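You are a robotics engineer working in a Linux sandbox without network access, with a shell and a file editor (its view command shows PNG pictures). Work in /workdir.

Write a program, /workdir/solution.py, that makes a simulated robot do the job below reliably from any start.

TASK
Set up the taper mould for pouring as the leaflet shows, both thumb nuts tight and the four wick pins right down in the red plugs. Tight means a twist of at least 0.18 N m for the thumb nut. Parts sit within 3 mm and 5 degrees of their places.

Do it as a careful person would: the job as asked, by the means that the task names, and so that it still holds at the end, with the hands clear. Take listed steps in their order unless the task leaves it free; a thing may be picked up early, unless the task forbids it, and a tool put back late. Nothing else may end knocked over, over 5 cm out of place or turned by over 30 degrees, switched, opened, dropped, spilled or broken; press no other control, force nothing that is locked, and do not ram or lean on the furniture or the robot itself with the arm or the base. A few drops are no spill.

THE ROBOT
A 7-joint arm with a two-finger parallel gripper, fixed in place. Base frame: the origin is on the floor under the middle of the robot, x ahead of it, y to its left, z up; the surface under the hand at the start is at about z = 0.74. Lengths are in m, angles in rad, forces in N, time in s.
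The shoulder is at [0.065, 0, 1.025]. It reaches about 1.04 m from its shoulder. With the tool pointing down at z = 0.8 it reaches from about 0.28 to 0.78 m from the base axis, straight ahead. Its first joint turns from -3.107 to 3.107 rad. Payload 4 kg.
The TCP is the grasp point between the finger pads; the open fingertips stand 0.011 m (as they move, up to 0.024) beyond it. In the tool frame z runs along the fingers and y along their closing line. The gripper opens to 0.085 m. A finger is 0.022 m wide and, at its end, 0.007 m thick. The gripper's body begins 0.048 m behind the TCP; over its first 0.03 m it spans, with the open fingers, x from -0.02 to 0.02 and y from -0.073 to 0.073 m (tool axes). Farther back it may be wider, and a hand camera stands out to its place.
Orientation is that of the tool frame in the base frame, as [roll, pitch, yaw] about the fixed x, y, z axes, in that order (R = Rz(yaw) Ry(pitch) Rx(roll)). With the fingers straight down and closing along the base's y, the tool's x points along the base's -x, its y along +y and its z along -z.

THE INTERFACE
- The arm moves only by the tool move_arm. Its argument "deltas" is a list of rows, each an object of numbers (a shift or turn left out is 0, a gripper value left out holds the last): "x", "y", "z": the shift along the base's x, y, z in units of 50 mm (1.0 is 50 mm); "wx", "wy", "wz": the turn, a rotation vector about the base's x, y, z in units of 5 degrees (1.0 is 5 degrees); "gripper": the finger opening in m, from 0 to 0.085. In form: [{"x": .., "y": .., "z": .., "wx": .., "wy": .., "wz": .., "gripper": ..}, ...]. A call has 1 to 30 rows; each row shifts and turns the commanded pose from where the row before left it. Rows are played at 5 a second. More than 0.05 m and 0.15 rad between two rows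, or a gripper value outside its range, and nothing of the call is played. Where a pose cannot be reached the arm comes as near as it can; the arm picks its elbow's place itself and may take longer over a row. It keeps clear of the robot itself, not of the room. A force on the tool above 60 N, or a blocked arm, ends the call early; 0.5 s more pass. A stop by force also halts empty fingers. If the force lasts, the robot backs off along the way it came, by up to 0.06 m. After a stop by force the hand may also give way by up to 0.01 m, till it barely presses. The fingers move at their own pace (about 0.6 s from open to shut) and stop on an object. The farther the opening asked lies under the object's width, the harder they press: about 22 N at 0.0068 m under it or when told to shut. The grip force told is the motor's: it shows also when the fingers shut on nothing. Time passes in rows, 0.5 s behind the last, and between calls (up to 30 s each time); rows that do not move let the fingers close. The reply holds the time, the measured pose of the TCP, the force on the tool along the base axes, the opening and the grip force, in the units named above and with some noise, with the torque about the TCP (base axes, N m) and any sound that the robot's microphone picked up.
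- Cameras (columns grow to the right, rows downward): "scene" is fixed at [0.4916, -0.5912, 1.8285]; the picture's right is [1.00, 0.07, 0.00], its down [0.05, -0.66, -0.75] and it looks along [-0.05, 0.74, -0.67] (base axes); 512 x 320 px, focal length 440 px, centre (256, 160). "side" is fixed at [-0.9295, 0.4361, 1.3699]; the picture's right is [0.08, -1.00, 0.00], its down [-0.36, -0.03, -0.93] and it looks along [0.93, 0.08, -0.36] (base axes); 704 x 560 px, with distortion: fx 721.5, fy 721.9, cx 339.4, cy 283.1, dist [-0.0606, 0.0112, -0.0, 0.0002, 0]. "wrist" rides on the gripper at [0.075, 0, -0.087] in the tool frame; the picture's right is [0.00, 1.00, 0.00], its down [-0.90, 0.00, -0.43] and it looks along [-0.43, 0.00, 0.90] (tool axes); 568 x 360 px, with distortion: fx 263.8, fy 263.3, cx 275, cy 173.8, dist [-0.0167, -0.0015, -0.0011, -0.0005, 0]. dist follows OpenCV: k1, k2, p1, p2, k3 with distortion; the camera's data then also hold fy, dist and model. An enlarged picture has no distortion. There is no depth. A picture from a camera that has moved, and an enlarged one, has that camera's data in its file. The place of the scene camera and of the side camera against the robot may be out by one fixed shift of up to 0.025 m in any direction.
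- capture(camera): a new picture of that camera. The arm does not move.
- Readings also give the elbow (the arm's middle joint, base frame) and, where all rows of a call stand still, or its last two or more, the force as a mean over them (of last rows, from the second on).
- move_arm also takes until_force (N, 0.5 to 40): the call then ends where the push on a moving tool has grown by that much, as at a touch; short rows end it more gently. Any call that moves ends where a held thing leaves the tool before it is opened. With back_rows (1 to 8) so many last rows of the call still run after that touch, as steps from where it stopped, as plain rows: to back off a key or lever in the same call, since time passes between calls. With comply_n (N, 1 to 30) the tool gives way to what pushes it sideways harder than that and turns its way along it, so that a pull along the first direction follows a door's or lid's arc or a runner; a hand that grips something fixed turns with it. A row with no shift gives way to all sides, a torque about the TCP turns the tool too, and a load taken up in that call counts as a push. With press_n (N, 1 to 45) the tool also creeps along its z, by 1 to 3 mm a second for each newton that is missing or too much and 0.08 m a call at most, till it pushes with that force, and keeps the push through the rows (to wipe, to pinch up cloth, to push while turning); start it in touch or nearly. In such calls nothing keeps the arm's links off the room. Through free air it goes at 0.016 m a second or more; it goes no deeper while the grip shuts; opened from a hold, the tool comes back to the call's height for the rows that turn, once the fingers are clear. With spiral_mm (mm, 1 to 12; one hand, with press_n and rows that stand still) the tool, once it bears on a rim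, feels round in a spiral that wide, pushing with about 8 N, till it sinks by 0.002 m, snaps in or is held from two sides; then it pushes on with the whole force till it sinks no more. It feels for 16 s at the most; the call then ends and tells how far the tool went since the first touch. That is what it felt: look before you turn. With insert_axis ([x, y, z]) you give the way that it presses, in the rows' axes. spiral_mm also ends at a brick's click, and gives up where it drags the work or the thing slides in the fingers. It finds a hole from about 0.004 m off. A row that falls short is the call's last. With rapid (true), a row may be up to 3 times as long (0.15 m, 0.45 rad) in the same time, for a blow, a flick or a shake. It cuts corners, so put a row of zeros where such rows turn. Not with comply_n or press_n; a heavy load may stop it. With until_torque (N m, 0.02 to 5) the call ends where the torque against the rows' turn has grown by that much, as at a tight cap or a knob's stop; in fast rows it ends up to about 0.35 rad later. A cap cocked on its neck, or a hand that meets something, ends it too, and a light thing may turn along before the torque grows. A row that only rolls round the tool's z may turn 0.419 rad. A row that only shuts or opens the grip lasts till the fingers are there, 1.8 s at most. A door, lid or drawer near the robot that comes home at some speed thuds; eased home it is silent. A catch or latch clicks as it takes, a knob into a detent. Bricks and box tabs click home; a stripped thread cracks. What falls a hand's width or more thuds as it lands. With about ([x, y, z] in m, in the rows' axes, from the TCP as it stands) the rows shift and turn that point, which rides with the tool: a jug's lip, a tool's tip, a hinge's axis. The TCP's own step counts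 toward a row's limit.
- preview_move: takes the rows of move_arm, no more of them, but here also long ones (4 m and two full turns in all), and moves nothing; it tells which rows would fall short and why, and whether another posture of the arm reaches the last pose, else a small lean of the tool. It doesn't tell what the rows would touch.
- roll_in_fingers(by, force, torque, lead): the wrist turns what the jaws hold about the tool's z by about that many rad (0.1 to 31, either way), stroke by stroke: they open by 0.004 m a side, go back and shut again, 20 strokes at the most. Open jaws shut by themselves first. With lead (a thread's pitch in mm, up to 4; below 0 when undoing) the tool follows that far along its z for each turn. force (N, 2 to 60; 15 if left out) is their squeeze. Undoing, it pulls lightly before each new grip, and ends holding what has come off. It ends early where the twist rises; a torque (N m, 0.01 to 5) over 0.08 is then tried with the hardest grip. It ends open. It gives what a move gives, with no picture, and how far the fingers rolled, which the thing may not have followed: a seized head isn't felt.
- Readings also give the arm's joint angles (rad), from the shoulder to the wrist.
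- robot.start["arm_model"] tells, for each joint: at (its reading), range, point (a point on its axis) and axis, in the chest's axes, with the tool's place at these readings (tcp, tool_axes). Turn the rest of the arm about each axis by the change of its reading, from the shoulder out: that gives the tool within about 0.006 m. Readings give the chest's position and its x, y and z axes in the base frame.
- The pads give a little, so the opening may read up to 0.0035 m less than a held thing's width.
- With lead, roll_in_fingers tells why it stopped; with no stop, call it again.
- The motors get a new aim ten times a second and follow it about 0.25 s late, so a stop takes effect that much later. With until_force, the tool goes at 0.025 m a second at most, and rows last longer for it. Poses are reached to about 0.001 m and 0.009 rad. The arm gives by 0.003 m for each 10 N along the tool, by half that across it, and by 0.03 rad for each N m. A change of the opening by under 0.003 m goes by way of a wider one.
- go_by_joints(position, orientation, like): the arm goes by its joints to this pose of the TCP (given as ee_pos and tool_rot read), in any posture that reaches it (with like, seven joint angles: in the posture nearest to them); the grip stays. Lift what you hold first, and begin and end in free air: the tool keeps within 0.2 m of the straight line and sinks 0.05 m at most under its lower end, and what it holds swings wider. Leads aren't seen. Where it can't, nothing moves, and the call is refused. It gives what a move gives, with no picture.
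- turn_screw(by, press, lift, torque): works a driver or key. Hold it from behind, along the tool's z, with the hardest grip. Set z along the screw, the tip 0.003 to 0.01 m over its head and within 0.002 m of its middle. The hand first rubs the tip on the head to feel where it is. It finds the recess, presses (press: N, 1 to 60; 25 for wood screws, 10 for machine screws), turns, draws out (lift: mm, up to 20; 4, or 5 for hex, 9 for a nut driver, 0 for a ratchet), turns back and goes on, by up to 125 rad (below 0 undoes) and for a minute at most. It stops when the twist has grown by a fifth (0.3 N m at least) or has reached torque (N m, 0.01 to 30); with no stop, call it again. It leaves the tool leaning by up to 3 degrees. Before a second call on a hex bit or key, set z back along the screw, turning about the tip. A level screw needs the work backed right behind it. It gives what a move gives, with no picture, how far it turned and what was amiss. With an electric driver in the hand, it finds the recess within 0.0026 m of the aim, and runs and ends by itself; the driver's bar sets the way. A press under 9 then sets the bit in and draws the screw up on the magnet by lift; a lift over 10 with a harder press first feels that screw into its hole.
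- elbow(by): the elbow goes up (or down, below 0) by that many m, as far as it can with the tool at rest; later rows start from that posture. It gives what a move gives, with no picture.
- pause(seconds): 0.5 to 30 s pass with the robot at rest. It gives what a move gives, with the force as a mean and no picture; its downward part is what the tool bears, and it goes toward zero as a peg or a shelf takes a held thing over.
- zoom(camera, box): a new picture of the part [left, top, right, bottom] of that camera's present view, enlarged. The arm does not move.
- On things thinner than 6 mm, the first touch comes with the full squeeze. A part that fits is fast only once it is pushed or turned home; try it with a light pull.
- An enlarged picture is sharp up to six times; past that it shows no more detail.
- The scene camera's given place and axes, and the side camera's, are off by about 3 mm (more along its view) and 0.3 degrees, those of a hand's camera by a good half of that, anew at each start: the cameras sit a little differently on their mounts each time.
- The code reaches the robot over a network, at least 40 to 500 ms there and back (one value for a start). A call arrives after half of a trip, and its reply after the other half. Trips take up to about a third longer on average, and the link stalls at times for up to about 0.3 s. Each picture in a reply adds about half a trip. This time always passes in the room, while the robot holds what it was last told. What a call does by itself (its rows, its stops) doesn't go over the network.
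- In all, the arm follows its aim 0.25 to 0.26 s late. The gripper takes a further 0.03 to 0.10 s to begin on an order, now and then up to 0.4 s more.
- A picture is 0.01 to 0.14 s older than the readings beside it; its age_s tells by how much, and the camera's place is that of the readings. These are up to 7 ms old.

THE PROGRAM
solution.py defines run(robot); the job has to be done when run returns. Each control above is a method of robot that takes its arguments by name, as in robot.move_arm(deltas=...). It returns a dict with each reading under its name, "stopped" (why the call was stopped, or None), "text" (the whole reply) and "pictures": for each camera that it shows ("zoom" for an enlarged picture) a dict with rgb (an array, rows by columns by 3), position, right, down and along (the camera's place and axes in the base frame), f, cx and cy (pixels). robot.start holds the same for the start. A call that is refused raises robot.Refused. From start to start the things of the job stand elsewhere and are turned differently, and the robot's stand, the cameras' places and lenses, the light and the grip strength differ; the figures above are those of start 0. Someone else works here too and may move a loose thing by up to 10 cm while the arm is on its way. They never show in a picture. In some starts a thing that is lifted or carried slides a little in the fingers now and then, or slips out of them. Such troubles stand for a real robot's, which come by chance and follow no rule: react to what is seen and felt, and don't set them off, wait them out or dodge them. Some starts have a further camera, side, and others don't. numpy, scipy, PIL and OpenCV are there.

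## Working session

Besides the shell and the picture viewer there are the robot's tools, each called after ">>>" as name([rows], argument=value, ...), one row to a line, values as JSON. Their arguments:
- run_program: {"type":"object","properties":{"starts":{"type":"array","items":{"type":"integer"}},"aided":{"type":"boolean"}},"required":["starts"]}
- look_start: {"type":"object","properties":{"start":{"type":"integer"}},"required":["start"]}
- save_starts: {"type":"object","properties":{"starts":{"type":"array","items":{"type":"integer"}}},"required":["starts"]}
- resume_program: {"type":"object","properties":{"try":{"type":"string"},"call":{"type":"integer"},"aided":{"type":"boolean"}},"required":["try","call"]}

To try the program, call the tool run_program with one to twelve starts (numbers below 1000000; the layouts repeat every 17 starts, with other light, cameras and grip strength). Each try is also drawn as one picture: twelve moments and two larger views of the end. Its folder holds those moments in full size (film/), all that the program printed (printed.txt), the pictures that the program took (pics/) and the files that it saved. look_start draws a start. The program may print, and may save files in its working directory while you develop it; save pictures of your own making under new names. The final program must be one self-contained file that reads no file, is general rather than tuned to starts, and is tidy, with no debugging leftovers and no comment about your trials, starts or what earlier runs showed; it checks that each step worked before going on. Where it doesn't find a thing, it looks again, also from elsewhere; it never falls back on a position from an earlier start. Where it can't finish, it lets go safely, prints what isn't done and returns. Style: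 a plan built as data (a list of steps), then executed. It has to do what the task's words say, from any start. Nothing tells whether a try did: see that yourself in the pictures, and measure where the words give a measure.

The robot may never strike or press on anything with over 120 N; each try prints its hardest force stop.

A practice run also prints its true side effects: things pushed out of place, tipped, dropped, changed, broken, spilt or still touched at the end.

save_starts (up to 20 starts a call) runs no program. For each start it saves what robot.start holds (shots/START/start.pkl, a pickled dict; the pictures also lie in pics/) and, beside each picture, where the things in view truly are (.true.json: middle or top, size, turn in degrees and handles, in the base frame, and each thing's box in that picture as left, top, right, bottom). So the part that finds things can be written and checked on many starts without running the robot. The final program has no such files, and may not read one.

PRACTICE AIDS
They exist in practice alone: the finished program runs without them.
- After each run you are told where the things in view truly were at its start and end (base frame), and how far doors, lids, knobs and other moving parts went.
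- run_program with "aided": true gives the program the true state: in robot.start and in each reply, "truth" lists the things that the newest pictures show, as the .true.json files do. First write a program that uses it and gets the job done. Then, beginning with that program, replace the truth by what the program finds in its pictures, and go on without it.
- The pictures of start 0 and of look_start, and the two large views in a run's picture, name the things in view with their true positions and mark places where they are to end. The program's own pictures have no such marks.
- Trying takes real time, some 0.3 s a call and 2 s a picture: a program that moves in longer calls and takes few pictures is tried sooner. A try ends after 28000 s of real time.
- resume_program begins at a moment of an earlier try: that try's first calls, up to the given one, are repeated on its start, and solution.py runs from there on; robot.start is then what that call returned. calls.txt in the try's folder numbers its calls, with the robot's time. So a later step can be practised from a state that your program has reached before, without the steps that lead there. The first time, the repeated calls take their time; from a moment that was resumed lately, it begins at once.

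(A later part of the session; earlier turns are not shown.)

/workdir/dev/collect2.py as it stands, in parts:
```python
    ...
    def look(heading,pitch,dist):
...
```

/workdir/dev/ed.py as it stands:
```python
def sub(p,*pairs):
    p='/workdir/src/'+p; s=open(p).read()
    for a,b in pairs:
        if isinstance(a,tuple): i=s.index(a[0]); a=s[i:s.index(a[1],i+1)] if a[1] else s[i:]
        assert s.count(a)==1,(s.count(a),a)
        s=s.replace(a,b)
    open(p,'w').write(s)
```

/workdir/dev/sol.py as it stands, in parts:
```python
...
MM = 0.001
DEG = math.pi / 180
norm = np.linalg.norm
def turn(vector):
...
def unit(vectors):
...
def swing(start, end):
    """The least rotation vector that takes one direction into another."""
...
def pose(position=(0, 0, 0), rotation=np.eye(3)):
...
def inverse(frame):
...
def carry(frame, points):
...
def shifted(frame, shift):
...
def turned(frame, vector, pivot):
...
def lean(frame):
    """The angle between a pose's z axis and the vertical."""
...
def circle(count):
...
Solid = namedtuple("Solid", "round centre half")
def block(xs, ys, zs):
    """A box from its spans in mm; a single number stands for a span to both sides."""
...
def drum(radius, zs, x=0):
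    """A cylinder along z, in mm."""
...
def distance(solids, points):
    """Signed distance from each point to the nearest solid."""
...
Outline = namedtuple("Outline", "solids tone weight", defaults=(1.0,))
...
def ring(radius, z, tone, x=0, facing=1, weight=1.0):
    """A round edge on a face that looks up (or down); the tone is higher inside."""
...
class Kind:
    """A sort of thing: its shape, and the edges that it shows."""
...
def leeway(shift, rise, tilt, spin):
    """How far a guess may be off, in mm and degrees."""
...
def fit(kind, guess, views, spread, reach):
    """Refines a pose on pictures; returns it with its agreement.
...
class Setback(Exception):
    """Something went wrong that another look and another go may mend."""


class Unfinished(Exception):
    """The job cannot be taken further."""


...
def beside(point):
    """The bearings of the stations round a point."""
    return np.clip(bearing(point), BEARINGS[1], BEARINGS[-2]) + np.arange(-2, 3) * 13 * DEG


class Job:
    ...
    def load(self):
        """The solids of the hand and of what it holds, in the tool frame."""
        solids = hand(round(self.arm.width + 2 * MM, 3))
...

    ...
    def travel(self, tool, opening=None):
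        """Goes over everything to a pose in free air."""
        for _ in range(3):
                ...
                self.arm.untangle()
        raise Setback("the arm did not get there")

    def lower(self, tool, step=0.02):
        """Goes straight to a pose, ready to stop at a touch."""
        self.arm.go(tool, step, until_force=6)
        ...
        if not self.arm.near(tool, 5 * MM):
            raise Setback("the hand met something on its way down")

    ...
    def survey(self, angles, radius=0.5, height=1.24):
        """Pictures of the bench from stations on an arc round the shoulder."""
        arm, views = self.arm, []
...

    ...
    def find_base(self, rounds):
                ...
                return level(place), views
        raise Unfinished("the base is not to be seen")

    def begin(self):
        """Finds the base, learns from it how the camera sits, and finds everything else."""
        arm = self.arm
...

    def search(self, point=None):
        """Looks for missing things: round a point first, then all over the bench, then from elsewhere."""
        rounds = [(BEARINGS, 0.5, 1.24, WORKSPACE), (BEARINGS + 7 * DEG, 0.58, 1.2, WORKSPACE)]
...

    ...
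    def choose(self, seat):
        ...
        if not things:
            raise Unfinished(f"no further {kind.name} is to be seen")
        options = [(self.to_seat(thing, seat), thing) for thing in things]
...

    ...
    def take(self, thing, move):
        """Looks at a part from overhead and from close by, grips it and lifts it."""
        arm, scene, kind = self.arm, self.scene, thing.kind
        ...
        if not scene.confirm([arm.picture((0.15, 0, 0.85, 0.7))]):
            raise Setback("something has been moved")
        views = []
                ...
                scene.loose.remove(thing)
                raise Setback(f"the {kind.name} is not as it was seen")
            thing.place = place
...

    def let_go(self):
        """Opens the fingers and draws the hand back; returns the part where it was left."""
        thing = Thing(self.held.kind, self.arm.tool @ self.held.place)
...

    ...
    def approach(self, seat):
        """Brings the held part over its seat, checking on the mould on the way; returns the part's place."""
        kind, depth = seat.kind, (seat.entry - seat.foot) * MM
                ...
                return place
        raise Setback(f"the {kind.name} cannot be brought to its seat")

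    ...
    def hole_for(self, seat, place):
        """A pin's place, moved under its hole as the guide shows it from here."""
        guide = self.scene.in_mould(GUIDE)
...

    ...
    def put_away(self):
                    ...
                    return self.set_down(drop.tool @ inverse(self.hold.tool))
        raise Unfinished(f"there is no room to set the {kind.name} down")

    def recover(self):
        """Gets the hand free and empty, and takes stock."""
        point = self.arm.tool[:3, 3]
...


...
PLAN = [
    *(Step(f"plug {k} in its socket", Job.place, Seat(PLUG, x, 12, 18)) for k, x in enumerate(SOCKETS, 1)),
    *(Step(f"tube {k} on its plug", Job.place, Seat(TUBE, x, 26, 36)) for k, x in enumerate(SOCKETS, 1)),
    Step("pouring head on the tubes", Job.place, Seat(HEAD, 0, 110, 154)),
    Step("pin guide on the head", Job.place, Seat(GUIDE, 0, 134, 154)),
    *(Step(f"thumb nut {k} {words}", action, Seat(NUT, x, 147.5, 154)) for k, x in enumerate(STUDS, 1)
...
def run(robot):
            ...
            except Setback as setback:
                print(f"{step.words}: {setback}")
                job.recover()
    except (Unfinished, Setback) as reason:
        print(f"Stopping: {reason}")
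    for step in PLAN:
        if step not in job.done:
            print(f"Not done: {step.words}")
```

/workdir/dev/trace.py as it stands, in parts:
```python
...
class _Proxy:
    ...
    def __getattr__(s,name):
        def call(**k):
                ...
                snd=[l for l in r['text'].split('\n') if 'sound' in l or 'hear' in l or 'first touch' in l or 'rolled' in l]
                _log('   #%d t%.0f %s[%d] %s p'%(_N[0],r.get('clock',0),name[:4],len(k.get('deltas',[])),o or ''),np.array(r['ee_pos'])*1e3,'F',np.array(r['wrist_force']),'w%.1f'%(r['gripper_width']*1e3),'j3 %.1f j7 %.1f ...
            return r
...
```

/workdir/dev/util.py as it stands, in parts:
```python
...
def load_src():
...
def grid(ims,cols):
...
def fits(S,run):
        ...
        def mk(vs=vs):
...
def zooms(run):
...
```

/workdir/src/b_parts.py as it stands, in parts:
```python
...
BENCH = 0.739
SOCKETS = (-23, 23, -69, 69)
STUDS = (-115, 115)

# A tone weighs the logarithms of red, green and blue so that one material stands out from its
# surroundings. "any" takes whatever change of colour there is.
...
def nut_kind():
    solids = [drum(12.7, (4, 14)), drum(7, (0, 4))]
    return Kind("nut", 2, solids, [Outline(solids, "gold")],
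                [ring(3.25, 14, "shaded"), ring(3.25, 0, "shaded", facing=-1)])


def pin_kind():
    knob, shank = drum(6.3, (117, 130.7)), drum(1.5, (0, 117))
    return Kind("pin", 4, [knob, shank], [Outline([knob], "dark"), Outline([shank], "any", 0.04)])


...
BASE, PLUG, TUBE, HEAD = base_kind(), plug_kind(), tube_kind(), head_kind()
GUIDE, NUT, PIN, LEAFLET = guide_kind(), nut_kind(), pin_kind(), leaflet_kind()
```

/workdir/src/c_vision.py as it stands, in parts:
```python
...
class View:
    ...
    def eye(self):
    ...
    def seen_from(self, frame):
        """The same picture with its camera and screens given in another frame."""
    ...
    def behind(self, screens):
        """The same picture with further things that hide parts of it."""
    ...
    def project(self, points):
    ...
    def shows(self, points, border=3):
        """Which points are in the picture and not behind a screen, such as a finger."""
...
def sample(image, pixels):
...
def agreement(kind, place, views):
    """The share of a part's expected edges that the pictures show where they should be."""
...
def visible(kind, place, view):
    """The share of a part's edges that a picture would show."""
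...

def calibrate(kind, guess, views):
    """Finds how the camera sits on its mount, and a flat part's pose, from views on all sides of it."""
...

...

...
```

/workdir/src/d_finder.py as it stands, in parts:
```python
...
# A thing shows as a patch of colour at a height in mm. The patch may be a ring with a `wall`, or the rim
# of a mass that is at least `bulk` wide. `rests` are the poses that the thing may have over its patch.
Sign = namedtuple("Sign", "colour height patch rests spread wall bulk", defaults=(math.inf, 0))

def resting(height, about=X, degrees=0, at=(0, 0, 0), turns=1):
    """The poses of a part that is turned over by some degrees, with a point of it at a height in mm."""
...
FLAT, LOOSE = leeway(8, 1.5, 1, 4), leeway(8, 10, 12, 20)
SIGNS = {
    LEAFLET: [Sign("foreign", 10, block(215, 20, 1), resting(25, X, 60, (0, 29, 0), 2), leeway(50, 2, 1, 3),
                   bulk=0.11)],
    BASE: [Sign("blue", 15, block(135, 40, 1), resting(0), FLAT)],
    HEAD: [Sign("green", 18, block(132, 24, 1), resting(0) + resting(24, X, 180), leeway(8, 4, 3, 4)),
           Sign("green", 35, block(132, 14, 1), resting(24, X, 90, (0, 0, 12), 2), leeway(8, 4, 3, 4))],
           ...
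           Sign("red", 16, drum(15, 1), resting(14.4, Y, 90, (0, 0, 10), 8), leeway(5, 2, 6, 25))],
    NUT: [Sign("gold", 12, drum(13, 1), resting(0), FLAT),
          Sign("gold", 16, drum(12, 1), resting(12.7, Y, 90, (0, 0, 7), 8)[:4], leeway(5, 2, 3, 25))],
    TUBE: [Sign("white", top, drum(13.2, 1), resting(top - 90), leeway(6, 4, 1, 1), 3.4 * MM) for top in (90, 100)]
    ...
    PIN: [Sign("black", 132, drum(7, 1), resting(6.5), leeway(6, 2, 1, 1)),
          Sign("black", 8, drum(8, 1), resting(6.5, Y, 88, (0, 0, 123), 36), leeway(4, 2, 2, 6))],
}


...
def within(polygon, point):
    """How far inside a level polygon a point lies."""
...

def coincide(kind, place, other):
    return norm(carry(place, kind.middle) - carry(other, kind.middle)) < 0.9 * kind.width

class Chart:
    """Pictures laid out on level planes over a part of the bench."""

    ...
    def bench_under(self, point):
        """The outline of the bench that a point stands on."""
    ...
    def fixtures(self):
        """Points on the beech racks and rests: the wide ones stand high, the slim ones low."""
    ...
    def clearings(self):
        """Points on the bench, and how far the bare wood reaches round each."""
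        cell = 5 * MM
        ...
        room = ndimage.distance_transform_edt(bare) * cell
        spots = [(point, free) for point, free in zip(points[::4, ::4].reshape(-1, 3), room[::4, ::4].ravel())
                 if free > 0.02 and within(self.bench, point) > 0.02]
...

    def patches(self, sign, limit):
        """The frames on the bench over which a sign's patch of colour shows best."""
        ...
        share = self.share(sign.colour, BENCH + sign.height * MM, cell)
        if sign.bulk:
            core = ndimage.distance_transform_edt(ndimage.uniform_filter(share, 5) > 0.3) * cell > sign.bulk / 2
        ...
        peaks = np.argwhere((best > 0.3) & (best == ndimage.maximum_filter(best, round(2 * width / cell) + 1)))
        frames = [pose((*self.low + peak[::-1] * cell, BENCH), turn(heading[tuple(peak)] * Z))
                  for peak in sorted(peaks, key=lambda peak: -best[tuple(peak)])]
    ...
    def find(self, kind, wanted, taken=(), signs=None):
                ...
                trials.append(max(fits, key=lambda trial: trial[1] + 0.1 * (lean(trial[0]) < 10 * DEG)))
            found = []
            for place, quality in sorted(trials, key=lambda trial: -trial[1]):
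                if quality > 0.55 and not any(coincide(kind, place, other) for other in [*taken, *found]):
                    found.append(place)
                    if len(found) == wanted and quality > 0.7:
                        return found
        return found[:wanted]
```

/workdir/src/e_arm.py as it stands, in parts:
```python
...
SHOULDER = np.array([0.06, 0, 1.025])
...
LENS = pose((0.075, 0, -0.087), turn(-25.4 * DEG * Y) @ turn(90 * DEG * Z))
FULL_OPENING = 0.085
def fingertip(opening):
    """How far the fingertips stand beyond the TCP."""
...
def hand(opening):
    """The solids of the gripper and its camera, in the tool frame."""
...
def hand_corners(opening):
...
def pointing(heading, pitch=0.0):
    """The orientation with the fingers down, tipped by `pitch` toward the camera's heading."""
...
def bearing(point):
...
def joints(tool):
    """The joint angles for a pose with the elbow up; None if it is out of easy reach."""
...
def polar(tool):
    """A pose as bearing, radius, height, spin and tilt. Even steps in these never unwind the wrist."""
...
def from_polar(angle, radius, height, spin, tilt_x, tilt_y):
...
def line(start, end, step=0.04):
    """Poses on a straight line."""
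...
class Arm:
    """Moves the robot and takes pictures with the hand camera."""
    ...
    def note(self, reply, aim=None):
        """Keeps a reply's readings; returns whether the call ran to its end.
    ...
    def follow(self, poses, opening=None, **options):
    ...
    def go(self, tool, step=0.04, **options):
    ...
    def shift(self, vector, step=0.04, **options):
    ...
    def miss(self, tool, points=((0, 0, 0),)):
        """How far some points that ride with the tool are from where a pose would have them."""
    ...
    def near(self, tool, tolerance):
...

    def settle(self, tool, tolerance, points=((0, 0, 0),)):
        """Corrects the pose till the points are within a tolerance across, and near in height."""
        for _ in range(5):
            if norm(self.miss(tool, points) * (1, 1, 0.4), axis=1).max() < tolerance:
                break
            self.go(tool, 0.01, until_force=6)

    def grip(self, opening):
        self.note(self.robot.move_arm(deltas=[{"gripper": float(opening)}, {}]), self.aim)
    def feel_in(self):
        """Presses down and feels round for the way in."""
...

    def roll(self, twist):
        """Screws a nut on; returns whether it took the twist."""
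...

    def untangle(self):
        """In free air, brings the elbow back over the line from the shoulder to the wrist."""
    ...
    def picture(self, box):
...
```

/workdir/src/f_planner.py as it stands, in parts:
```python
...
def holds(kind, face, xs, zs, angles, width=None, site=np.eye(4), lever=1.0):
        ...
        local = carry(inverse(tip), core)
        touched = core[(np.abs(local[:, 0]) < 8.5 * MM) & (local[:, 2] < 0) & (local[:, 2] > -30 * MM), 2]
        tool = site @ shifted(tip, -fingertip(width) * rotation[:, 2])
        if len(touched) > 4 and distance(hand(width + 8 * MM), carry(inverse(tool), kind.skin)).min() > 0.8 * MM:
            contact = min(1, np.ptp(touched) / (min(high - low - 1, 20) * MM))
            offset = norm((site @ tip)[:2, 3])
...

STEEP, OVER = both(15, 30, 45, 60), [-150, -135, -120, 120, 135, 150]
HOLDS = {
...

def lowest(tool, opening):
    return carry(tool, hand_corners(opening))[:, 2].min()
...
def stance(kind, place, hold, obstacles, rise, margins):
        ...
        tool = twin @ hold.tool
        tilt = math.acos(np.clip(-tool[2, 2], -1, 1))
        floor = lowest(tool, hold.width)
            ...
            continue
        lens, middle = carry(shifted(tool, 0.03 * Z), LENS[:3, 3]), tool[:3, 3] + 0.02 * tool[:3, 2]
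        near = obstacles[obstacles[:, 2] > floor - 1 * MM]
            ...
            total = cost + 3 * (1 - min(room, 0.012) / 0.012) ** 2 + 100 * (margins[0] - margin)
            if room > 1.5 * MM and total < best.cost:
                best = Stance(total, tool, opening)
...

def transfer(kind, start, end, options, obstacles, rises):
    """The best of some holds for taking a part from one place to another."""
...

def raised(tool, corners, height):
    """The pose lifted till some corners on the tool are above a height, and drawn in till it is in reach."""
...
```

View /tmp/a.png

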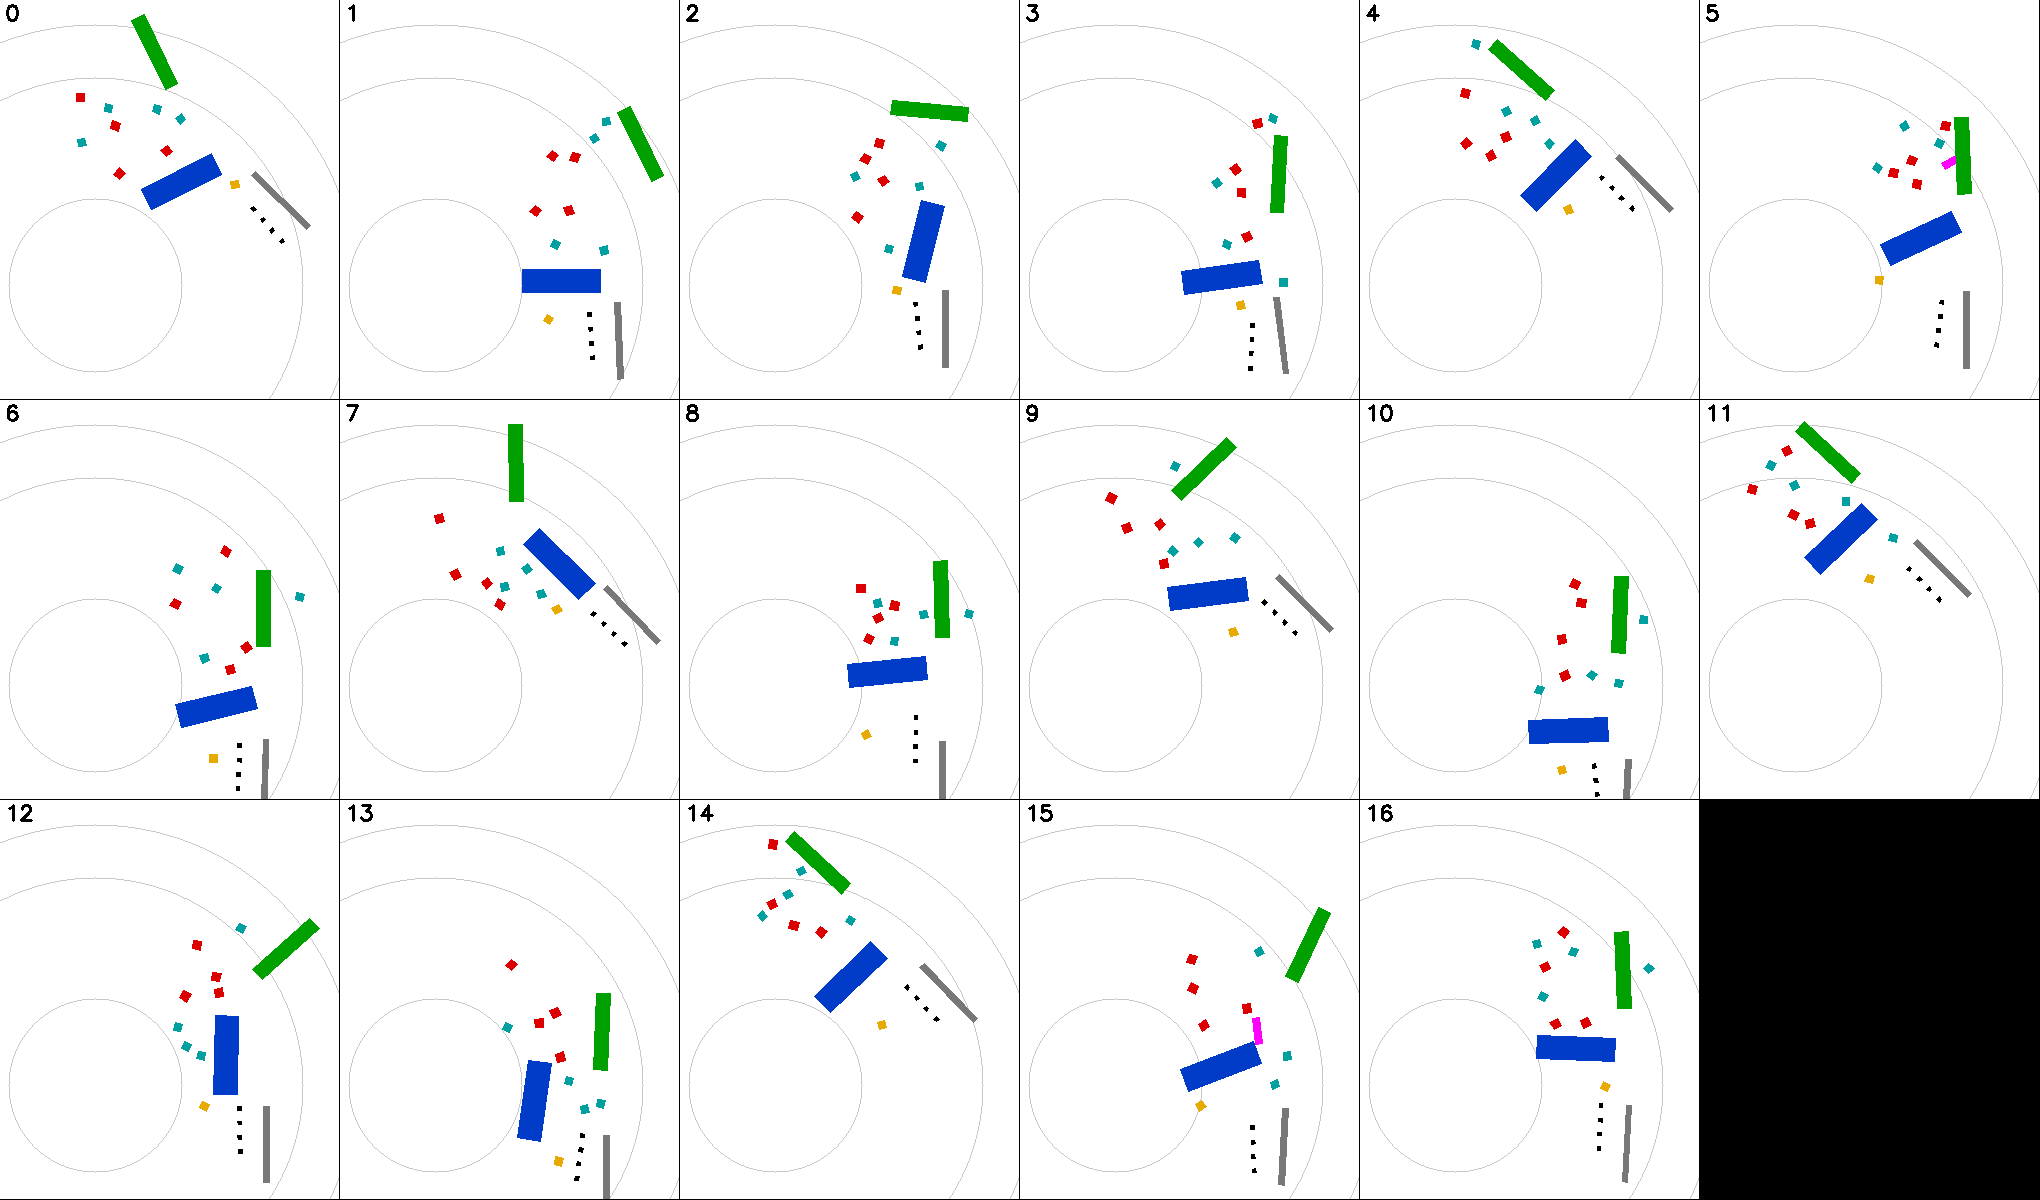

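```bash
cd /workdir; python3 - <<'E'
import sys; sys.path.insert(0,'dev')
from util import *
S=load_src()
import itertools
data=[]
for run in('016_start61','016_start69'):
    F=fits(S,run)
    L=[l for l in open(f'runs/{run}/trace.txt') if 'fit nut' in l]
    for l in L:
        i=int(l.split()[-1][1:]); k,g,p,s,r,mk=F[i]
        if s[2]<1e-4 and len(mk())==2: data.append((run,i,p,mk()))
print([(d[0],d[1]) for d in data])
def kind(R,zl,zt,rb):
    so=[S.drum(R,(zl,zt)),S.drum(7,(0,zl))]
    return S.Kind("nut",2,so,[S.Outline(so,"gold")],[S.ring(rb,zt,"shaded"),S.ring(rb,0,"shaded",facing=-1)])
for R,zl,zt,rb in [(12.7,4,14,3.25),(13,4,14,3.25),(13,3,14,3.3),(13,2,14,3.3),(13.1,4,14.3,3.3),(13,4,15,3.3),(12.9,3,15,3.3)]:
    K=kind(R,zl,zt,rb); out=[]
    for run,i,p,V in data:
        o=[]
        for vs in([V[0]],[V[1]],V):
            q,a=S.fit(K,p,vs,S.leeway(4,6,1,1),.003); o.append('%5.1f/%.2f'%((q[2,3]-S.BENCH)*1e3,a))
        out.append(' '.join(o))
    print(R,zl,zt,rb,' | '.join(out))
E
python3 dev/dims2.py nut 016_start61 016_start69
```

```text
[('016_start61', 87), ('016_start61', 96), ('016_start69', 98), ('016_start69', 107)]
12.7 4 14 3.25   7.0/0.97   3.4/0.98   1.5/0.97 |   5.5/0.97   4.8/1.00   1.1/0.91 |   6.5/0.98   4.3/0.98   1.3/0.92 |   6.8/0.97   4.1/0.98   1.1/0.91
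13 4 14 3.25   1.1/1.00   0.8/0.98   1.1/0.99 |  -0.0/0.98   1.4/1.00   0.7/1.00 |   2.6/0.97   1.0/0.98   0.9/0.99 |   2.1/0.98   1.7/1.00   0.5/0.99
13 3 14 3.3   0.4/1.00  -0.4/1.00   0.9/0.96 |  -0.4/0.99   0.2/1.00   0.4/0.99 |   1.9/1.00   0.1/0.97   0.6/0.97 |   1.3/0.99   1.3/0.93   0.2/0.99
13 2 14 3.3   0.1/1.00  -1.2/0.93   0.7/0.93 |  -0.7/0.99   1.4/0.82   0.2/0.92 |   0.8/0.97  -1.0/0.96   0.4/0.93 |   0.5/0.97   1.5/0.81   0.0/0.93
13.1 4 14.3 3.3  -0.2/0.96  -0.9/1.00   0.5/0.93 |  -1.5/0.99   0.3/0.96  -0.1/0.97 |  -0.1/0.99   0.1/0.99   0.1/0.97 |  -1.3/0.99   0.1/1.00  -0.4/0.99
13 4 15 3.3  -0.5/1.00  -1.4/0.99  -0.1/0.96 |  -1.3/0.99  -0.8/1.00  -0.6/0.99 |   0.9/0.99  -0.8/0.97  -0.4/0.98 |   0.6/0.97   0.4/0.93  -0.8/0.99
12.9 3 15 3.3   0.7/1.00  -1.2/0.93  -0.1/0.93 |   0.1/0.99   1.0/0.82  -0.6/0.90 |   1.7/0.96  -1.1/0.96  -0.4/0.95 |   1.3/0.97   1.4/0.81  -0.8/0.93
nut Counter({'take': 4, 'hand': 2})
   r,z [3.2, 14.0] n 100 dr 0.11 dz 0.00
   r,z [3.3, 14.0] n 40 dr 0.12 dz 0.00
   r,z [12.7, -1.0] n 39 dr 0.38 dz 0.00
   r,z [12.7, 4.0] n 118 dr 0.21 dz 0.00
   r,z [12.7, 14.0] n 145 dr 0.21 dz -0.00
   hand [-0.05  0.08]
   take [ 0.05 -0.06]
```

```bash
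cd /workdir; python3 - <<'E'
import sys; sys.path.insert(0,'dev')
from util import *
Z=zooms('016_start69')
ims=[cv2.imread(Z[n]) for n in (402,410,429,397,378,441)]
cv2.imwrite('/tmp/a.png',grid([cv2.resize(i,None,fx=1.1,fy=1.1) for i in ims],3))
import json
for f in glob.glob('shots/5/pics/000_scene.true.json'):
    d=json.load(open(f)); d=d if isinstance(d,list) else d.get('things',d)
    print({t['name']:(t['size'],t['foot_top_z']) for t in d})
E
```

```text
{'mould base': ([0.27, 0.08, 0.154], [0.74, 0.894]), 'tip plug': ([0.029, 0.029, 0.024], [0.74, 0.764]), 'mould tube': ([0.026, 0.026, 0.09], [0.738, 0.813]), 'pouring head': ([0.264, 0.048, 0.024], [0.74, 0.764]), 'pin guide': ([0.264, 0.02, 0.008], [0.752, 0.76]), 'wick pin': ([0.013, 0.013, 0.131], [0.746, 0.878]), 'thumb nut': ([0.026, 0.026, 0.014], [0.74, 0.754])}
```

View /tmp/a.png

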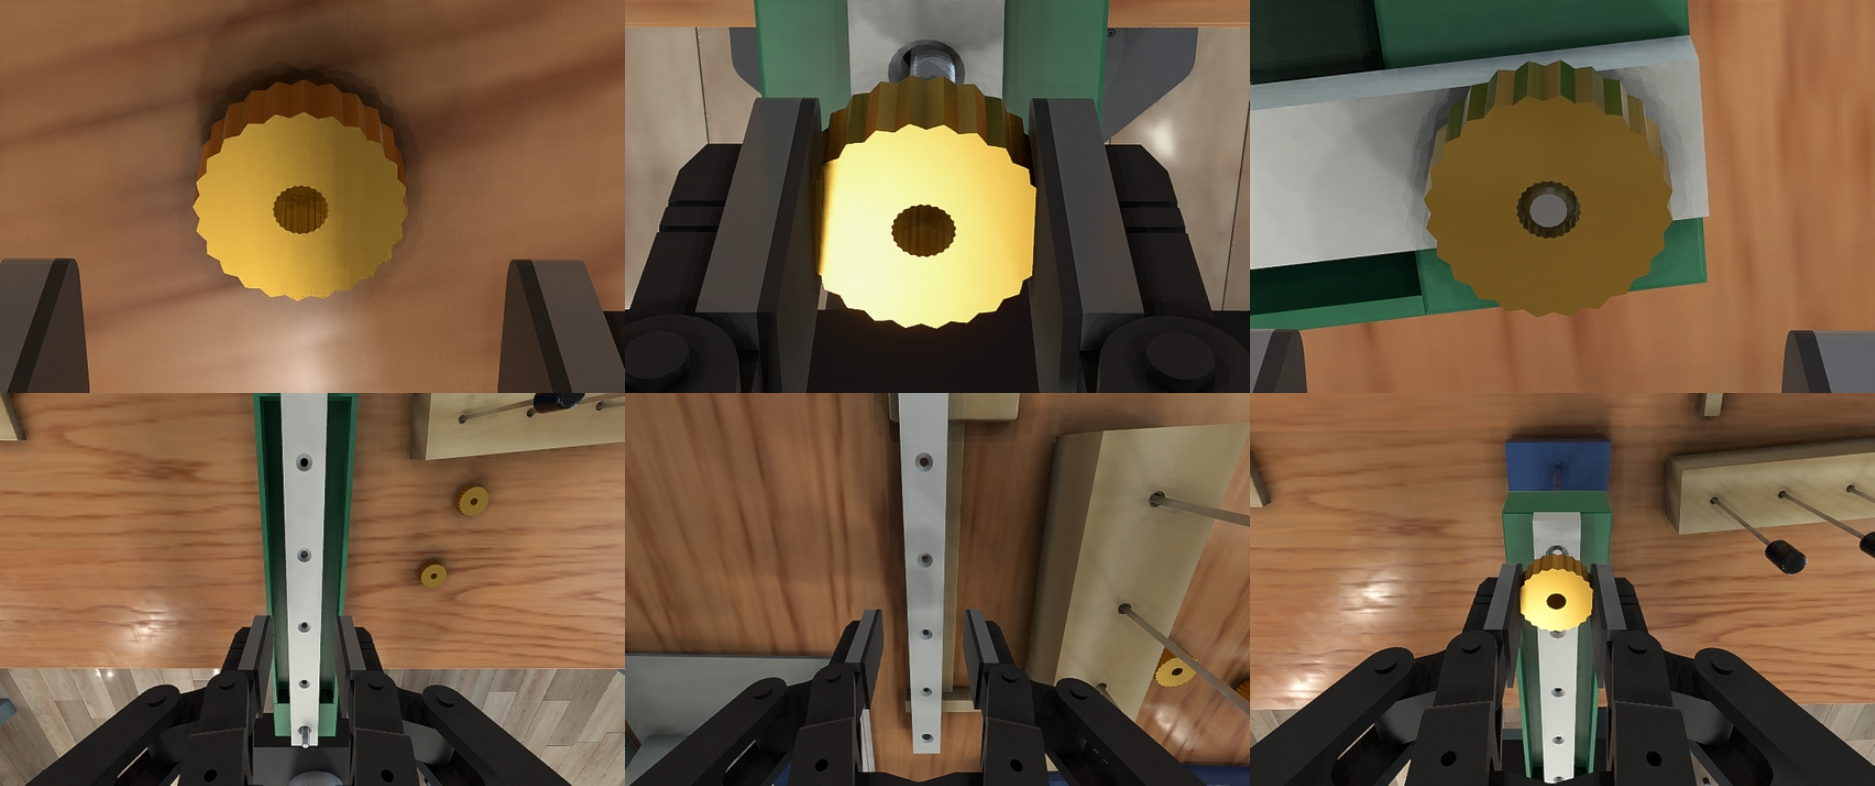

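```bash
cd /workdir/dev; cp -r ../src /tmp/src_016; python3 - <<'E'
from ed import sub
sub('b_parts.py',
 ('solids = [drum(12.7, (4, 14)), drum(7, (0, 4))]','solids = [drum(13, (3.7, 14.2)), drum(7, (0, 3.7))]'),
 ('[ring(3.25, 14, "shaded"), ring(3.25, 0, "shaded", facing=-1)]','[ring(3.35, 14.2, "shaded"), ring(3.35, 0, "shaded", facing=-1)]'),
 ('Outline([shank], "any", 0.04)','Outline([shank], "any", 0.08)'))

sub('c_vision.py',
 ('def calibrate(kind, guess, views):','''def best_fit(kind, guesses, views, spread, reach, enough=1):
    """The best fit from some guesses, which are tried in turn till one agrees well enough."""
    best = (None, -1)
    for guess in guesses:
        best = max(best, fit(kind, guess, views, spread, reach), key=lambda trial: trial[1])
        if best[1] >= enough:
            break
    return best


def calibrate(kind, guess, views):'''))

sub('d_finder.py',
 ('''# of a mass that is at least `bulk` wide. `rests` are the poses that the thing may have over its patch.
''','''# of a mass that is at least `bulk` wide. `rests` are the poses that the thing may have over its patch;
# a fallen pin has none, as its shank shows how it lies.
'''),
 ('''    NUT: [Sign("gold", 12, drum(13, 1), resting(0), FLAT),
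          Sign("gold", 16, drum(12, 1), resting(12.7, Y, 90, (0, 0, 7), 8)[:4], leeway(5, 2, 3, 25))],''',
  '''    NUT: [Sign("gold", 12, drum(13, 1), resting(0) + resting(14, X, 180), FLAT),
          Sign("gold", 16, drum(12, 1), resting(13, Y, 90, (0, 0, 9), 8), leeway(5, 2, 3, 25))],'''),
 ('''          Sign("black", 8, drum(8, 1), resting(6.5, Y, 88, (0, 0, 123), 36), leeway(4, 2, 2, 6))],
}
''','''          Sign("black", 7, drum(8, 1), None, leeway(4, 3, 3, 3))],
}

# The heights in mm of what a fallen thing may lie on: the bench, things on it, and the top of the mould.
FLOORS = (*range(0, 43, 6), 118, 126, 134, 142, 154)
'''),
 ('''class Chart:
''','''def along_shank(knob, views):
    """The pose of a pin with its knob at a point, turned to where the pictures show a thin line."""
    length = PIN.middle[2]
    ways = np.vstack([circle(180) * math.cos(slope) + math.sin(slope) * Z for slope in np.arange(-87, 45, 3) * DEG])
    ways = ways[knob[2] + length * ways[:, 2] > BENCH - 5 * MM]
    points = knob + ways[:, None] * np.linspace(0.2, 0.97, 12)[:, None] * length
    total, count = np.zeros((2, len(ways)))
    for view in views:
        aside = 3 * MM * unit(np.cross(ways[:, None], points - view.eye))
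        left, middle, right = (sample(view.log, view.project(points + side * aside)) for side in (-1, 0, 1))
        ridge = np.minimum(norm(middle - left, axis=-1), norm(middle - right, axis=-1)) - norm(left - right, axis=-1) / 2
        shown = view.shows(points)
        total, count = total + (np.clip(ridge, 0, 0.3) * shown).sum(1), count + shown.sum(1)
    way = ways[(total / (count + 12)).argmax()]
    return pose(knob + length * way, turn(swing(Z, -way)))


class Chart:
'''),
 (('    def patches(self, sign, limit):','        if sign.bulk:'),'''    def patches(self, sign, floor, taken):
        """The scores and frames of the places on a floor where a sign's patch shows, away from some points."""
        length, width, _ = sign.patch.half
        cell = np.clip(min(width / 3, sign.wall / 2.5), 1.3 * MM, 5 * MM)
        share = self.share(sign.colour, BENCH + (floor + sign.height) * MM, cell)
'''),
 (('        frames = [pose((*self.low + peak[::-1]',None),'''        found = []
        for peak in sorted(map(tuple, peaks), key=lambda peak: -best[peak]):
            spot = self.low + np.array(peak[::-1]) * cell
            if (self.bench is None or within(self.bench, spot) > 0) and all(norm(spot - t[:2]) > width for t in taken):
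                found.append((best[peak], pose((*spot, BENCH + floor * MM), turn(heading[peak] * Z))))
        return found

    def guesses(self, sign, frame):
        if sign.rests is None:
            return [along_shank(carry(frame, sign.height * MM * Z), self.views)]
        return [frame @ rest for rest in sign.rests]

    def find(self, kind, wanted, taken=(), floors=(0,)):
        """Poses with their agreements, the best first, for things of a kind that are not at the taken points."""
        trials, found = [], []
        for floor, sign in itertools.product(floors, SIGNS[kind]):
            for _, frame in self.patches(sign, floor, taken)[:wanted + 3]:
                reach = 2 * sign.spread[0] / 3 + 2 * MM
                fits = [fit(kind, guess, self.views, sign.spread, reach) for guess in self.guesses(sign, frame)]
                trials.append(max(fits, key=lambda trial: trial[1] + 0.1 * (lean(trial[0]) < 10 * DEG)))
            found = []
            for place, quality in sorted(trials, key=lambda trial: -trial[1]):
                if apart(kind, place, [*taken, *(carry(other, kind.middle) for other, _ in found)]):
                    found.append((place, quality))
            if sum(quality > 0.7 for _, quality in found) >= wanted:
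                break
        return found

    def examine(self, kind, taken):
        """The best pose, with its agreement, for one thing that may lie anyhow and on anything."""
        trials = [(None, 0.0)]
        for sign in SIGNS[kind]:
            patches = [patch for floor in FLOORS for patch in self.patches(sign, floor, taken)[:1]]
            for _, frame in sorted(patches, key=lambda patch: -patch[0])[:2]:
                place, quality = best_fit(kind, self.guesses(sign, frame), self.views, LOOSE, 9 * MM)
                tipped = [turned(place, angle * DEG * frame[:3, :3] @ axis, carry(place, kind.middle))
                          for angle in (0, 12, 30) for axis in circle(4 if angle else 1)]
                trials += [(place, quality), best_fit(kind, tipped, self.views, LOOSE, 7 * MM, 0.88)]
        return max((trial for trial in trials if trial[0] is None or apart(kind, trial[0], taken)),
                   key=lambda trial: trial[1])


'''),
 (('def coincide(kind, place, other):','def along_shank'),'''def apart(kind, place, middles):
    return all(norm(carry(place, kind.middle) - middle) > 0.85 * kind.width for middle in middles)


'''),
 ('''        """Points on the bench, and how far the bare wood reaches round each."""''','''        """Points on the bench with bare wood round them."""'''),
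 (('        spots = [(point, free) for point, free in zip','    def patches'),'''        return [point for point in points[::4, ::4][room[::4, ::4] > 0.02] if within(self.bench, point) > 0.02]

'''))

sub('e_arm.py',
 (('    def settle(self, tool, tolerance','    def grip('),'''    def settle(self, tool, tolerance, points=((0, 0, 0),)):
        """Corrects the pose, all but its height, till the points are within a tolerance."""
        for _ in range(4):
            if norm(self.miss(tool, points)[:, :2], axis=1).max() < tolerance:
                break
            self.go(shifted(tool, (self.tool[2, 3] - tool[2, 3]) * Z), 0.01, until_force=6)

'''),
 (('    def roll(self, twist):','    def untangle'),'''    def roll(self, turns, twist):
        """Screws a nut on by so many turns or till it takes a twist; returns the turns made and whether it did."""
        made, tight = 0, False
        for _ in range(6):
            if made < turns - 0.1 and not tight:
                angle = min(31, 2 * math.pi * (turns - made))
                self.note(self.robot.roll_in_fingers(by=angle, force=15, torque=twist, lead=PITCH / MM))
                made += abs(self.reply["fingers rolled"]) / (2 * math.pi)
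                tight = "torque asked for" in (self.reply["stopped"] or "")
        return made, tight

'''))
sub('b_parts.py',('STUDS = (-115, 115)\n','STUDS = (-115, 115)\nPITCH = 1 * MM\n'))

sub('f_planner.py',
 ('''        if len(touched) > 4 and distance(hand(width + 8 * MM), carry(inverse(tool), kind.skin)).min() > 0.8 * MM:
''','''        if len(touched) > 3 and min(distance(hand(width + 8 * MM), carry(inverse(tool), kind.skin)).min(),
                                    distance(kind.solids, carry(tool, hand_corners(width + 8 * MM))).min()) > 0.8 * MM:
'''),
 ('(np.abs(local[:, 0]) < 8.5 * MM)','(np.abs(local[:, 0]) < 9.5 * MM)'),
 (('STEEP, OVER = ','def lowest('),'''STEEP, SQUARE_ON, OVER = both(15, 30, 45, 60), both(75, 90)[1:], both(120, 135, 150)[1:]
HOLDS = {
    PLUG: holds(PLUG, (0, 0, 14), both(5), (4.5, 6, 7.7, 9.5, 11), STEEP + SQUARE_ON + OVER, lever=0.02),
    TUBE: holds(TUBE, (0, 0, 90), both(3, 6), (66, 74), STEEP, lever=0.02)
    + holds(TUBE, (0, 0, 90), both(3, 6), (45, 62, 78), SQUARE_ON, lever=0.02),
    HEAD: holds(HEAD, (130, 0, 24), both(15, 30), (5, 9, 13), both(15, 30, 45) + OVER, lever=0.015)
    + holds(HEAD, (20, 9, 24), both(5), (11, 13.5, 15.5, 17.5), both(15, 30, 40), 36 * MM,
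            pose((0.114, 0, 0), turn(90 * DEG * Z)), lever=0.03),
    GUIDE: holds(GUIDE, (130, 0, 8), both(20, 40, 60, 80), (1.6, 3.5, 5), both(10, 20), lever=0.05),
    NUT: holds(NUT, (0, 4, 14), both(5), (3.5, 5.5, 7.5, 9.5), STEEP + SQUARE_ON + OVER, lever=0.02),
    PIN: holds(PIN, (0, 117, 131), both(1.5, 3.5), (113, 116, 119, 122), STEEP + SQUARE_ON, lever=0.02),
}


def twins(kind, place):
    """The poses that leave a thing as it is."""
    places, count = [place], 24 if kind.round else 2
    if kind.reversible:
        places.append(place @ pose(2 * kind.middle, turn(math.pi * X)))
    if kind.round:
        places = [each @ pose(rotation=turn(math.atan2(each[2, 1], each[2, 0]) * Z)) for each in places]
    return [each @ pose(rotation=turn(2 * math.pi * k / count * Z)) for each in places for k in range(count)]


def strain(downward):
    """The cost of a tilted tool, from the downward part of its direction."""
    tilt = np.arccos(np.clip(downward, -1, 1))
    return np.where(tilt < 63 * DEG, (tilt / (25 * DEG)) ** 2 + tilt, np.inf)


'''),
 (('        tilt = math.acos(np.clip(-tool[2, 2], -1, 1))','        lens, middle'),'''        cost = strain(-tool[2, 2]) + 3 * abs(tool[2, 1])
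        if cost >= best.cost or abs(tool[2, 1]) > 0.52:
            continue
        angles, floor = joints(tool), lowest(tool, hold.width)
        if floor < FLOOR or angles is None or joints(shifted(tool, rise * Z)) is None:
            continue
        cost += 0.04 * angles[6] ** 2
        if cost >= best.cost:
            continue
'''),
 ('''            if room > 1.5 * MM and total < best.cost:''','''            if room > 1.5 * MM and total < best.cost and lowest(tool, opening) > FLOOR - 1 * MM:'''),
 (('def transfer(kind, start, end','def raised('),'''def transfers(kind, start, ends, options, obstacles, rise=0.04):
    """For each of some ends, the best of some holds for taking a part there, to be lowered by `rise`."""
    directions = np.array([hold.tool[:3, 2] for hold in options])

    def least_strain(place):
        return strain(np.max([-directions @ twin[2, :3] for twin in twins(kind, place)], axis=0))

    def around(place):
        return obstacles[norm(obstacles[:, :2] - place[:2, 3], axis=1) < 0.45]

    here, picks = around(start), {}
    floors = least_strain(start) + [hold.cost for hold in options]
    for end in ends:
        there, bounds, best = around(end), floors + least_strain(end), NO_TRANSFER
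        for k in np.argsort(bounds, kind="stable"):
            if bounds[k] >= best.cost:
                break
            if k not in picks:
                picks[k] = stance(kind, start, options[k], here, 0.04, (9 * MM, 4.5 * MM))
            if options[k].cost + picks[k].cost < best.cost:
                drop = stance(kind, end, options[k], there, rise, (4 * MM,))
                move = Transfer(options[k].cost + picks[k].cost + drop.cost, options[k], picks[k], drop)
                best = min(best, move, key=lambda each: each.cost)
        yield best


def seating_holds(kind):
    """The holds that a part may be set in with. Only slim parts are set in with a tilted tool."""
    return [hold for hold in HOLDS[kind] if hold.square or kind in (GUIDE, PIN)]


def handy(kind, place, obstacles):
    """Whether a part at a place could be gripped for seating, or else be stood upright."""
    options = seating_holds(kind) if lean(place) < 10 * DEG else HOLDS[kind]
    upright = pose((*carry(place, kind.middle)[:2], BENCH), turn(math.atan2(-place[0, 1], place[1, 1]) * Z))
    return next(transfers(kind, place, [upright], options, obstacles)).hold is not None


def fingertips_on(point, obstacles, slide=0 * Z):
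    """The handiest pose with the shut fingertips on a point, from which they can slide some way; or None."""
    for pitch in np.arange(0, 50, 15) * DEG:
        tools = []
        for heading in np.arange(0, 360, 15) * DEG:
            rotation = pointing(heading, pitch)
            corners = hand_corners(0) @ rotation.T
            tool = pose(point - corners[corners[:, 2] < corners[:, 2].min() + 1 * MM].mean(0), rotation)
            stops = [shifted(tool, shift) for shift in (0, slide, 0.03 * Z)]
            if all(map(joints, stops)) and min(clearance(stop, hand(0), obstacles) for stop in stops) > 3 * MM:
                tools.append(tool)
        if tools:
            return min(tools, key=lambda tool: abs(joints(tool)[6]))
    return None


def facing(target, heading, pitch, away):
    """The tool pose from which the camera has a target in the clear part of its picture."""
    rotation = pointing(heading, pitch)
    return pose(target - away * rotation @ turn(-12 * DEG * Y) @ Z - rotation @ LENS[:3, 3], rotation)


def station(angle, radius, height):
    """A tool pose for looking down on a slice of the bench."""
    return facing(from_polar(angle, radius, height, 0, 0, 0)[:3, 3], angle + 90 * DEG, -12 * DEG, 0)


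def viewpoints(target, obstacles, count):
    """Tool poses in free air that show a target from above and from as different sides as can be reached."""
    tools = [facing(target, heading * DEG, pitch * DEG, away)
             for heading in range(0, 360, 30) for pitch in (-26, -10, 12, 32, 48) for away in (0.34, 0.44)]
    tools = [tool for tool in filter(joints, tools)
             if lowest(tool, 0) > OVERHEAD and clearance(tool, hand(FULL_OPENING), obstacles) > 0.025]
    if not tools:
        return []
    sights = np.array([carry(tool, LENS[:3, 3]) - target for tool in tools])
    costs = norm(sights, axis=1) + 0.02 * np.abs([joints(tool)[6] for tool in tools])
    chosen = [np.argmax(unit(sights)[:, 2] - costs)]
    while len(chosen) < min(count, len(tools)):
        spacing = np.min([norm(unit(sights) - unit(sights[k]), axis=1) for k in chosen], axis=0)
        chosen.append(np.argmax(spacing - costs))
    return sorted((tools[k] for k in set(chosen)), key=lambda tool: polar(tool)[3])


'''))
E
cat > /workdir/src/g_scene.py <<'E'
# ---------------------------------------------------------------------------------------------------
# What is known of the bench
# ---------------------------------------------------------------------------------------------------

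# A seat gives, in mm, where a part goes along the base and how high its foot stands: when it first
# meets what holds it, when it is let go, and when it is home.
Seat = namedtuple("Seat", "kind x entry foot home")
PLUGS = [Seat(PLUG, x, 18, 12, 12) for x in SOCKETS]
TUBES = [Seat(TUBE, x, 36, 26, 26) for x in SOCKETS]
HEAD_SEAT, GUIDE_SEAT = Seat(HEAD, 0, 154, 110, 110), Seat(GUIDE, 0, 154, 134, 134)
NUTS = [Seat(NUT, x, 154, 147.5, 142) for x in STUDS]
PINS = [Seat(PIN, x, 142, 33, 25) for x in SOCKETS]
SEATS = [*PLUGS, *TUBES, HEAD_SEAT, GUIDE_SEAT, *NUTS, *PINS]

MOVABLE = (HEAD, GUIDE, PLUG, NUT, TUBE, PIN)
WORKSPACE = ((0.35, 0.2), 0.75)
LEAFLET_SCREEN = [block(218, (-6, 315), (-2, 14))]
WALL = skin([block(900, (200, 200), (0, 600))], 0.025)
COLUMN = skin([drum(90, (740, 1100), 40)], 0.02)


@dataclass(eq=False)
class Thing:
    kind: Kind
    place: np.ndarray

    @property
    def middle(self):
        return carry(self.place, self.kind.middle)

    @property
    def corners(self):
        return carry(self.place, self.kind.corners)

    @property
    def skin(self):
        return carry(self.place, self.kind.skin)

    def gap(self, other):
        return distance(self.kind.solids, carry(inverse(self.place), other.skin)).min()


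def level(place):
    return pose((*place[:2, 3], BENCH), turn(math.atan2(place[1, 0], place[0, 0]) * Z))


def locate(thing, views, reach):
    """Fits a thing anew, taking it as level, and as on the bench, where it nearly is."""
    kind = thing.kind
    place, _ = fit(kind, thing.place, views, leeway(4, 3, 3, 3), reach)
    standing = abs(place[2, 2]) > math.cos(4 * DEG)
    if standing and kind is PIN:
        return place
    if standing:
        place = turned(place, swing(place[:3, 2], np.sign(place[2, 2]) * Z), carry(place, kind.middle))
    gap = carry(place, kind.skin)[:, 2].min() - BENCH
    grounded = gap < 3.5 * MM
    spread = leeway(2, 0.01 if grounded else 1, 0.02 if standing else 0.3, 1)
    return fit(kind, shifted(place, -gap * grounded * Z), views, spread, 1.5 * MM)[0]


class Scene:
    """The base, the parts that sit in it, the parts that lie loose, and what else is in the way."""

    def __init__(self, base, views):
        self.base = Thing(BASE, base)
        self.seated, self.loose = {}, []
        self.outline = Chart(views, *WORKSPACE).bench_under(self.base.middle)
        leaflets = Chart(views, *WORKSPACE, self.outline).find(LEAFLET, 1)
        self.leaflet = next((place for place, quality in leaflets if quality > 0.55), None)
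        self.fixtures, self.spots = np.zeros((0, 3)), []

    def chart(self, views, centre, radius):
        return Chart(self.screened(views), centre, radius, self.outline)

    def place_of(self, seat, foot):
        return self.base.place @ pose(np.array([seat.x, 0, foot]) * MM)

    def move_base(self, place):
        if place[:3, 0] @ self.base.place[:3, 0] < 0:
            place = place @ pose(rotation=turn(math.pi * Z))
        change = level(place) @ inverse(self.base.place)
        for thing in [self.base, *self.seated.values()]:
            thing.place = change @ thing.place

    def things(self, *but):
        return [thing for thing in (self.base, *self.seated.values(), *self.loose) if thing not in but]

    def middles(self, kind):
        return [thing.middle for thing in self.things() if thing.kind is kind]

    def missing(self, kind):
        return kind.count - len(self.middles(kind))

    def obstacles(self, *but):
        """Points on everything that the hand must keep off."""
        points = [COLUMN, self.fixtures] + [thing.skin for thing in self.things(*but)]
        if self.leaflet is not None:
            points += [carry(self.leaflet, LEAFLET.skin), carry(level(self.leaflet), WALL)]
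        return np.vstack(points)

    def screened(self, views, thing=None):
        """The views with the leaflet, and what stands round a thing, marked as in the way."""
        screens = [(self.leaflet, LEAFLET_SCREEN)] if self.leaflet is not None else []
        if thing is not None:
            screens += [(other.place, other.kind.solids) for other in self.things(thing) if other.gap(thing) < 0.12]
        return [view.behind(screens) for view in views]

    def confirm(self, views):
        """Drops the loose things that are not where the views should show them; tells if all were."""
        count = len(self.loose)
        for thing in list(self.loose):
            mine = self.screened(views, thing)
            if max(visible(thing.kind, thing.place, view) for view in mine) > 0.6:
                if fit(thing.kind, thing.place, mine, leeway(3, 2, 2, 2), 4 * MM)[1] < 0.35:
                    self.loose.remove(thing)
        return len(self.loose) == count

    def covered(self, seat):
        """Whether a part that comes later sits over a seat."""
        return any(later in self.seated and abs(later.x - seat.x) * MM < later.kind.solids[0].half[0]
                   for later in SEATS[SEATS.index(seat) + 1:] if later.kind is not PIN)

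    def check_seat(self, seat, views, feet):
        """Notes, and tells, whether the views show a part sitting in a seat with its foot at one of some heights."""
        self.seated.pop(seat, None)
        for foot in feet:
            thing = Thing(seat.kind, self.place_of(seat, foot))
            place, quality = fit(seat.kind, thing.place, self.screened(views, thing), leeway(1.5, 3, 2, 0.5), 3 * MM)
            if quality > 0.5 and norm(carry(place, seat.kind.middle) - thing.middle) < 3 * MM and lean(place) < 4 * DEG:
                self.seated[seat] = thing
                return True
        return False

    def clearings(self, thing, rotation):
        """Poses on free parts of the bench for a part that rests in an orientation, the roomiest first."""
        kind = thing.kind
        corners = kind.skin @ rotation.T
        rest = pose(-(corners.min(0) + corners.max(0)) / 2 * (X + Y) - corners[:, 2].min() * Z, rotation)
        headings = [0] if kind.round and lean(rest) < 10 * DEG else np.arange(0, 360, 15) * DEG
        nearest, options = cKDTree(self.obstacles(thing)[:, :2]), []
        for spot in self.spots:
            if 0.3 < norm((spot - SHOULDER)[:2]) < 0.66:
                for heading in headings:
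                    place = pose(spot, turn((heading + bearing(spot)) * Z)) @ rest
                    corners = carry(place, kind.corners)
                    room = min(nearest.query(corners[:, :2])[0].min(), *(within(self.outline, c) for c in corners[::5]))
                    if room > 0.012:
                        options.append((min(room, 0.08) - 0.05 * norm(spot - thing.middle), place))
        ranked = [place for _, place in sorted(options, key=lambda option: -option[0])]
        return [ranked[k] for k in np.unique(np.geomspace(1, len(ranked) + 1, 30)[:-1].astype(int) - 1) if ranked]

    def way_out(self, thing):
        """The short drag that frees a part most and brings it into reach, or lays a bar flat again."""
        if not thing.kind.round and abs(thing.place[2, 1]) > 0.8:
            return -0.04 * unit(thing.place[:3, 2] * (X + Y))
        nearest = cKDTree(self.obstacles(thing))

        def gain(drag):
            room = np.mean([min(nearest.query(thing.skin + share * drag)[0].min(), 0.03) for share in (0.3, 0.6, 1)])
            middle = thing.middle + drag
            return room - 0.5 * max(0, norm((middle - SHOULDER)[:2]) - 0.62) + min(0.05, within(self.outline, middle))

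        return max(0.04 * circle(12), key=gain)


E
cat > /workdir/src/h_job.py <<'E'
# ---------------------------------------------------------------------------------------------------
# The job
# ---------------------------------------------------------------------------------------------------

BEARINGS = np.arange(-57, 118, 13.4) * DEG
UPRIGHT, LYING = np.eye(3), turn(90 * DEG * Y)
SNUG, TIGHT = 0.06, 0.27


class Setback(Exception):
    """Something went wrong that another look and another go may mend."""


class Unfinished(Exception):
    """The job cannot be taken further."""


def beside(point):
    """The bearings of the stations round a point."""
    return np.clip(bearing(point), BEARINGS[2], BEARINGS[-3]) + np.arange(-2, 3) * 13 * DEG


class Job:
    def __init__(self, robot):
        self.arm = Arm(robot)
        self.scene = None
        self.held = None
        self.hold = None

    # Moving about

    def load(self):
        """The solids of the hand and of what it holds, in the tool frame."""
        solids = hand(round(self.arm.width + 2 * MM, 3))
        if self.held is None:
            return solids
        low, high = self.held.corners.min(0), self.held.corners.max(0)
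        return solids + [Solid(False, (low + high) / 2, (high - low) / 2)]

    def overhead(self, tool):
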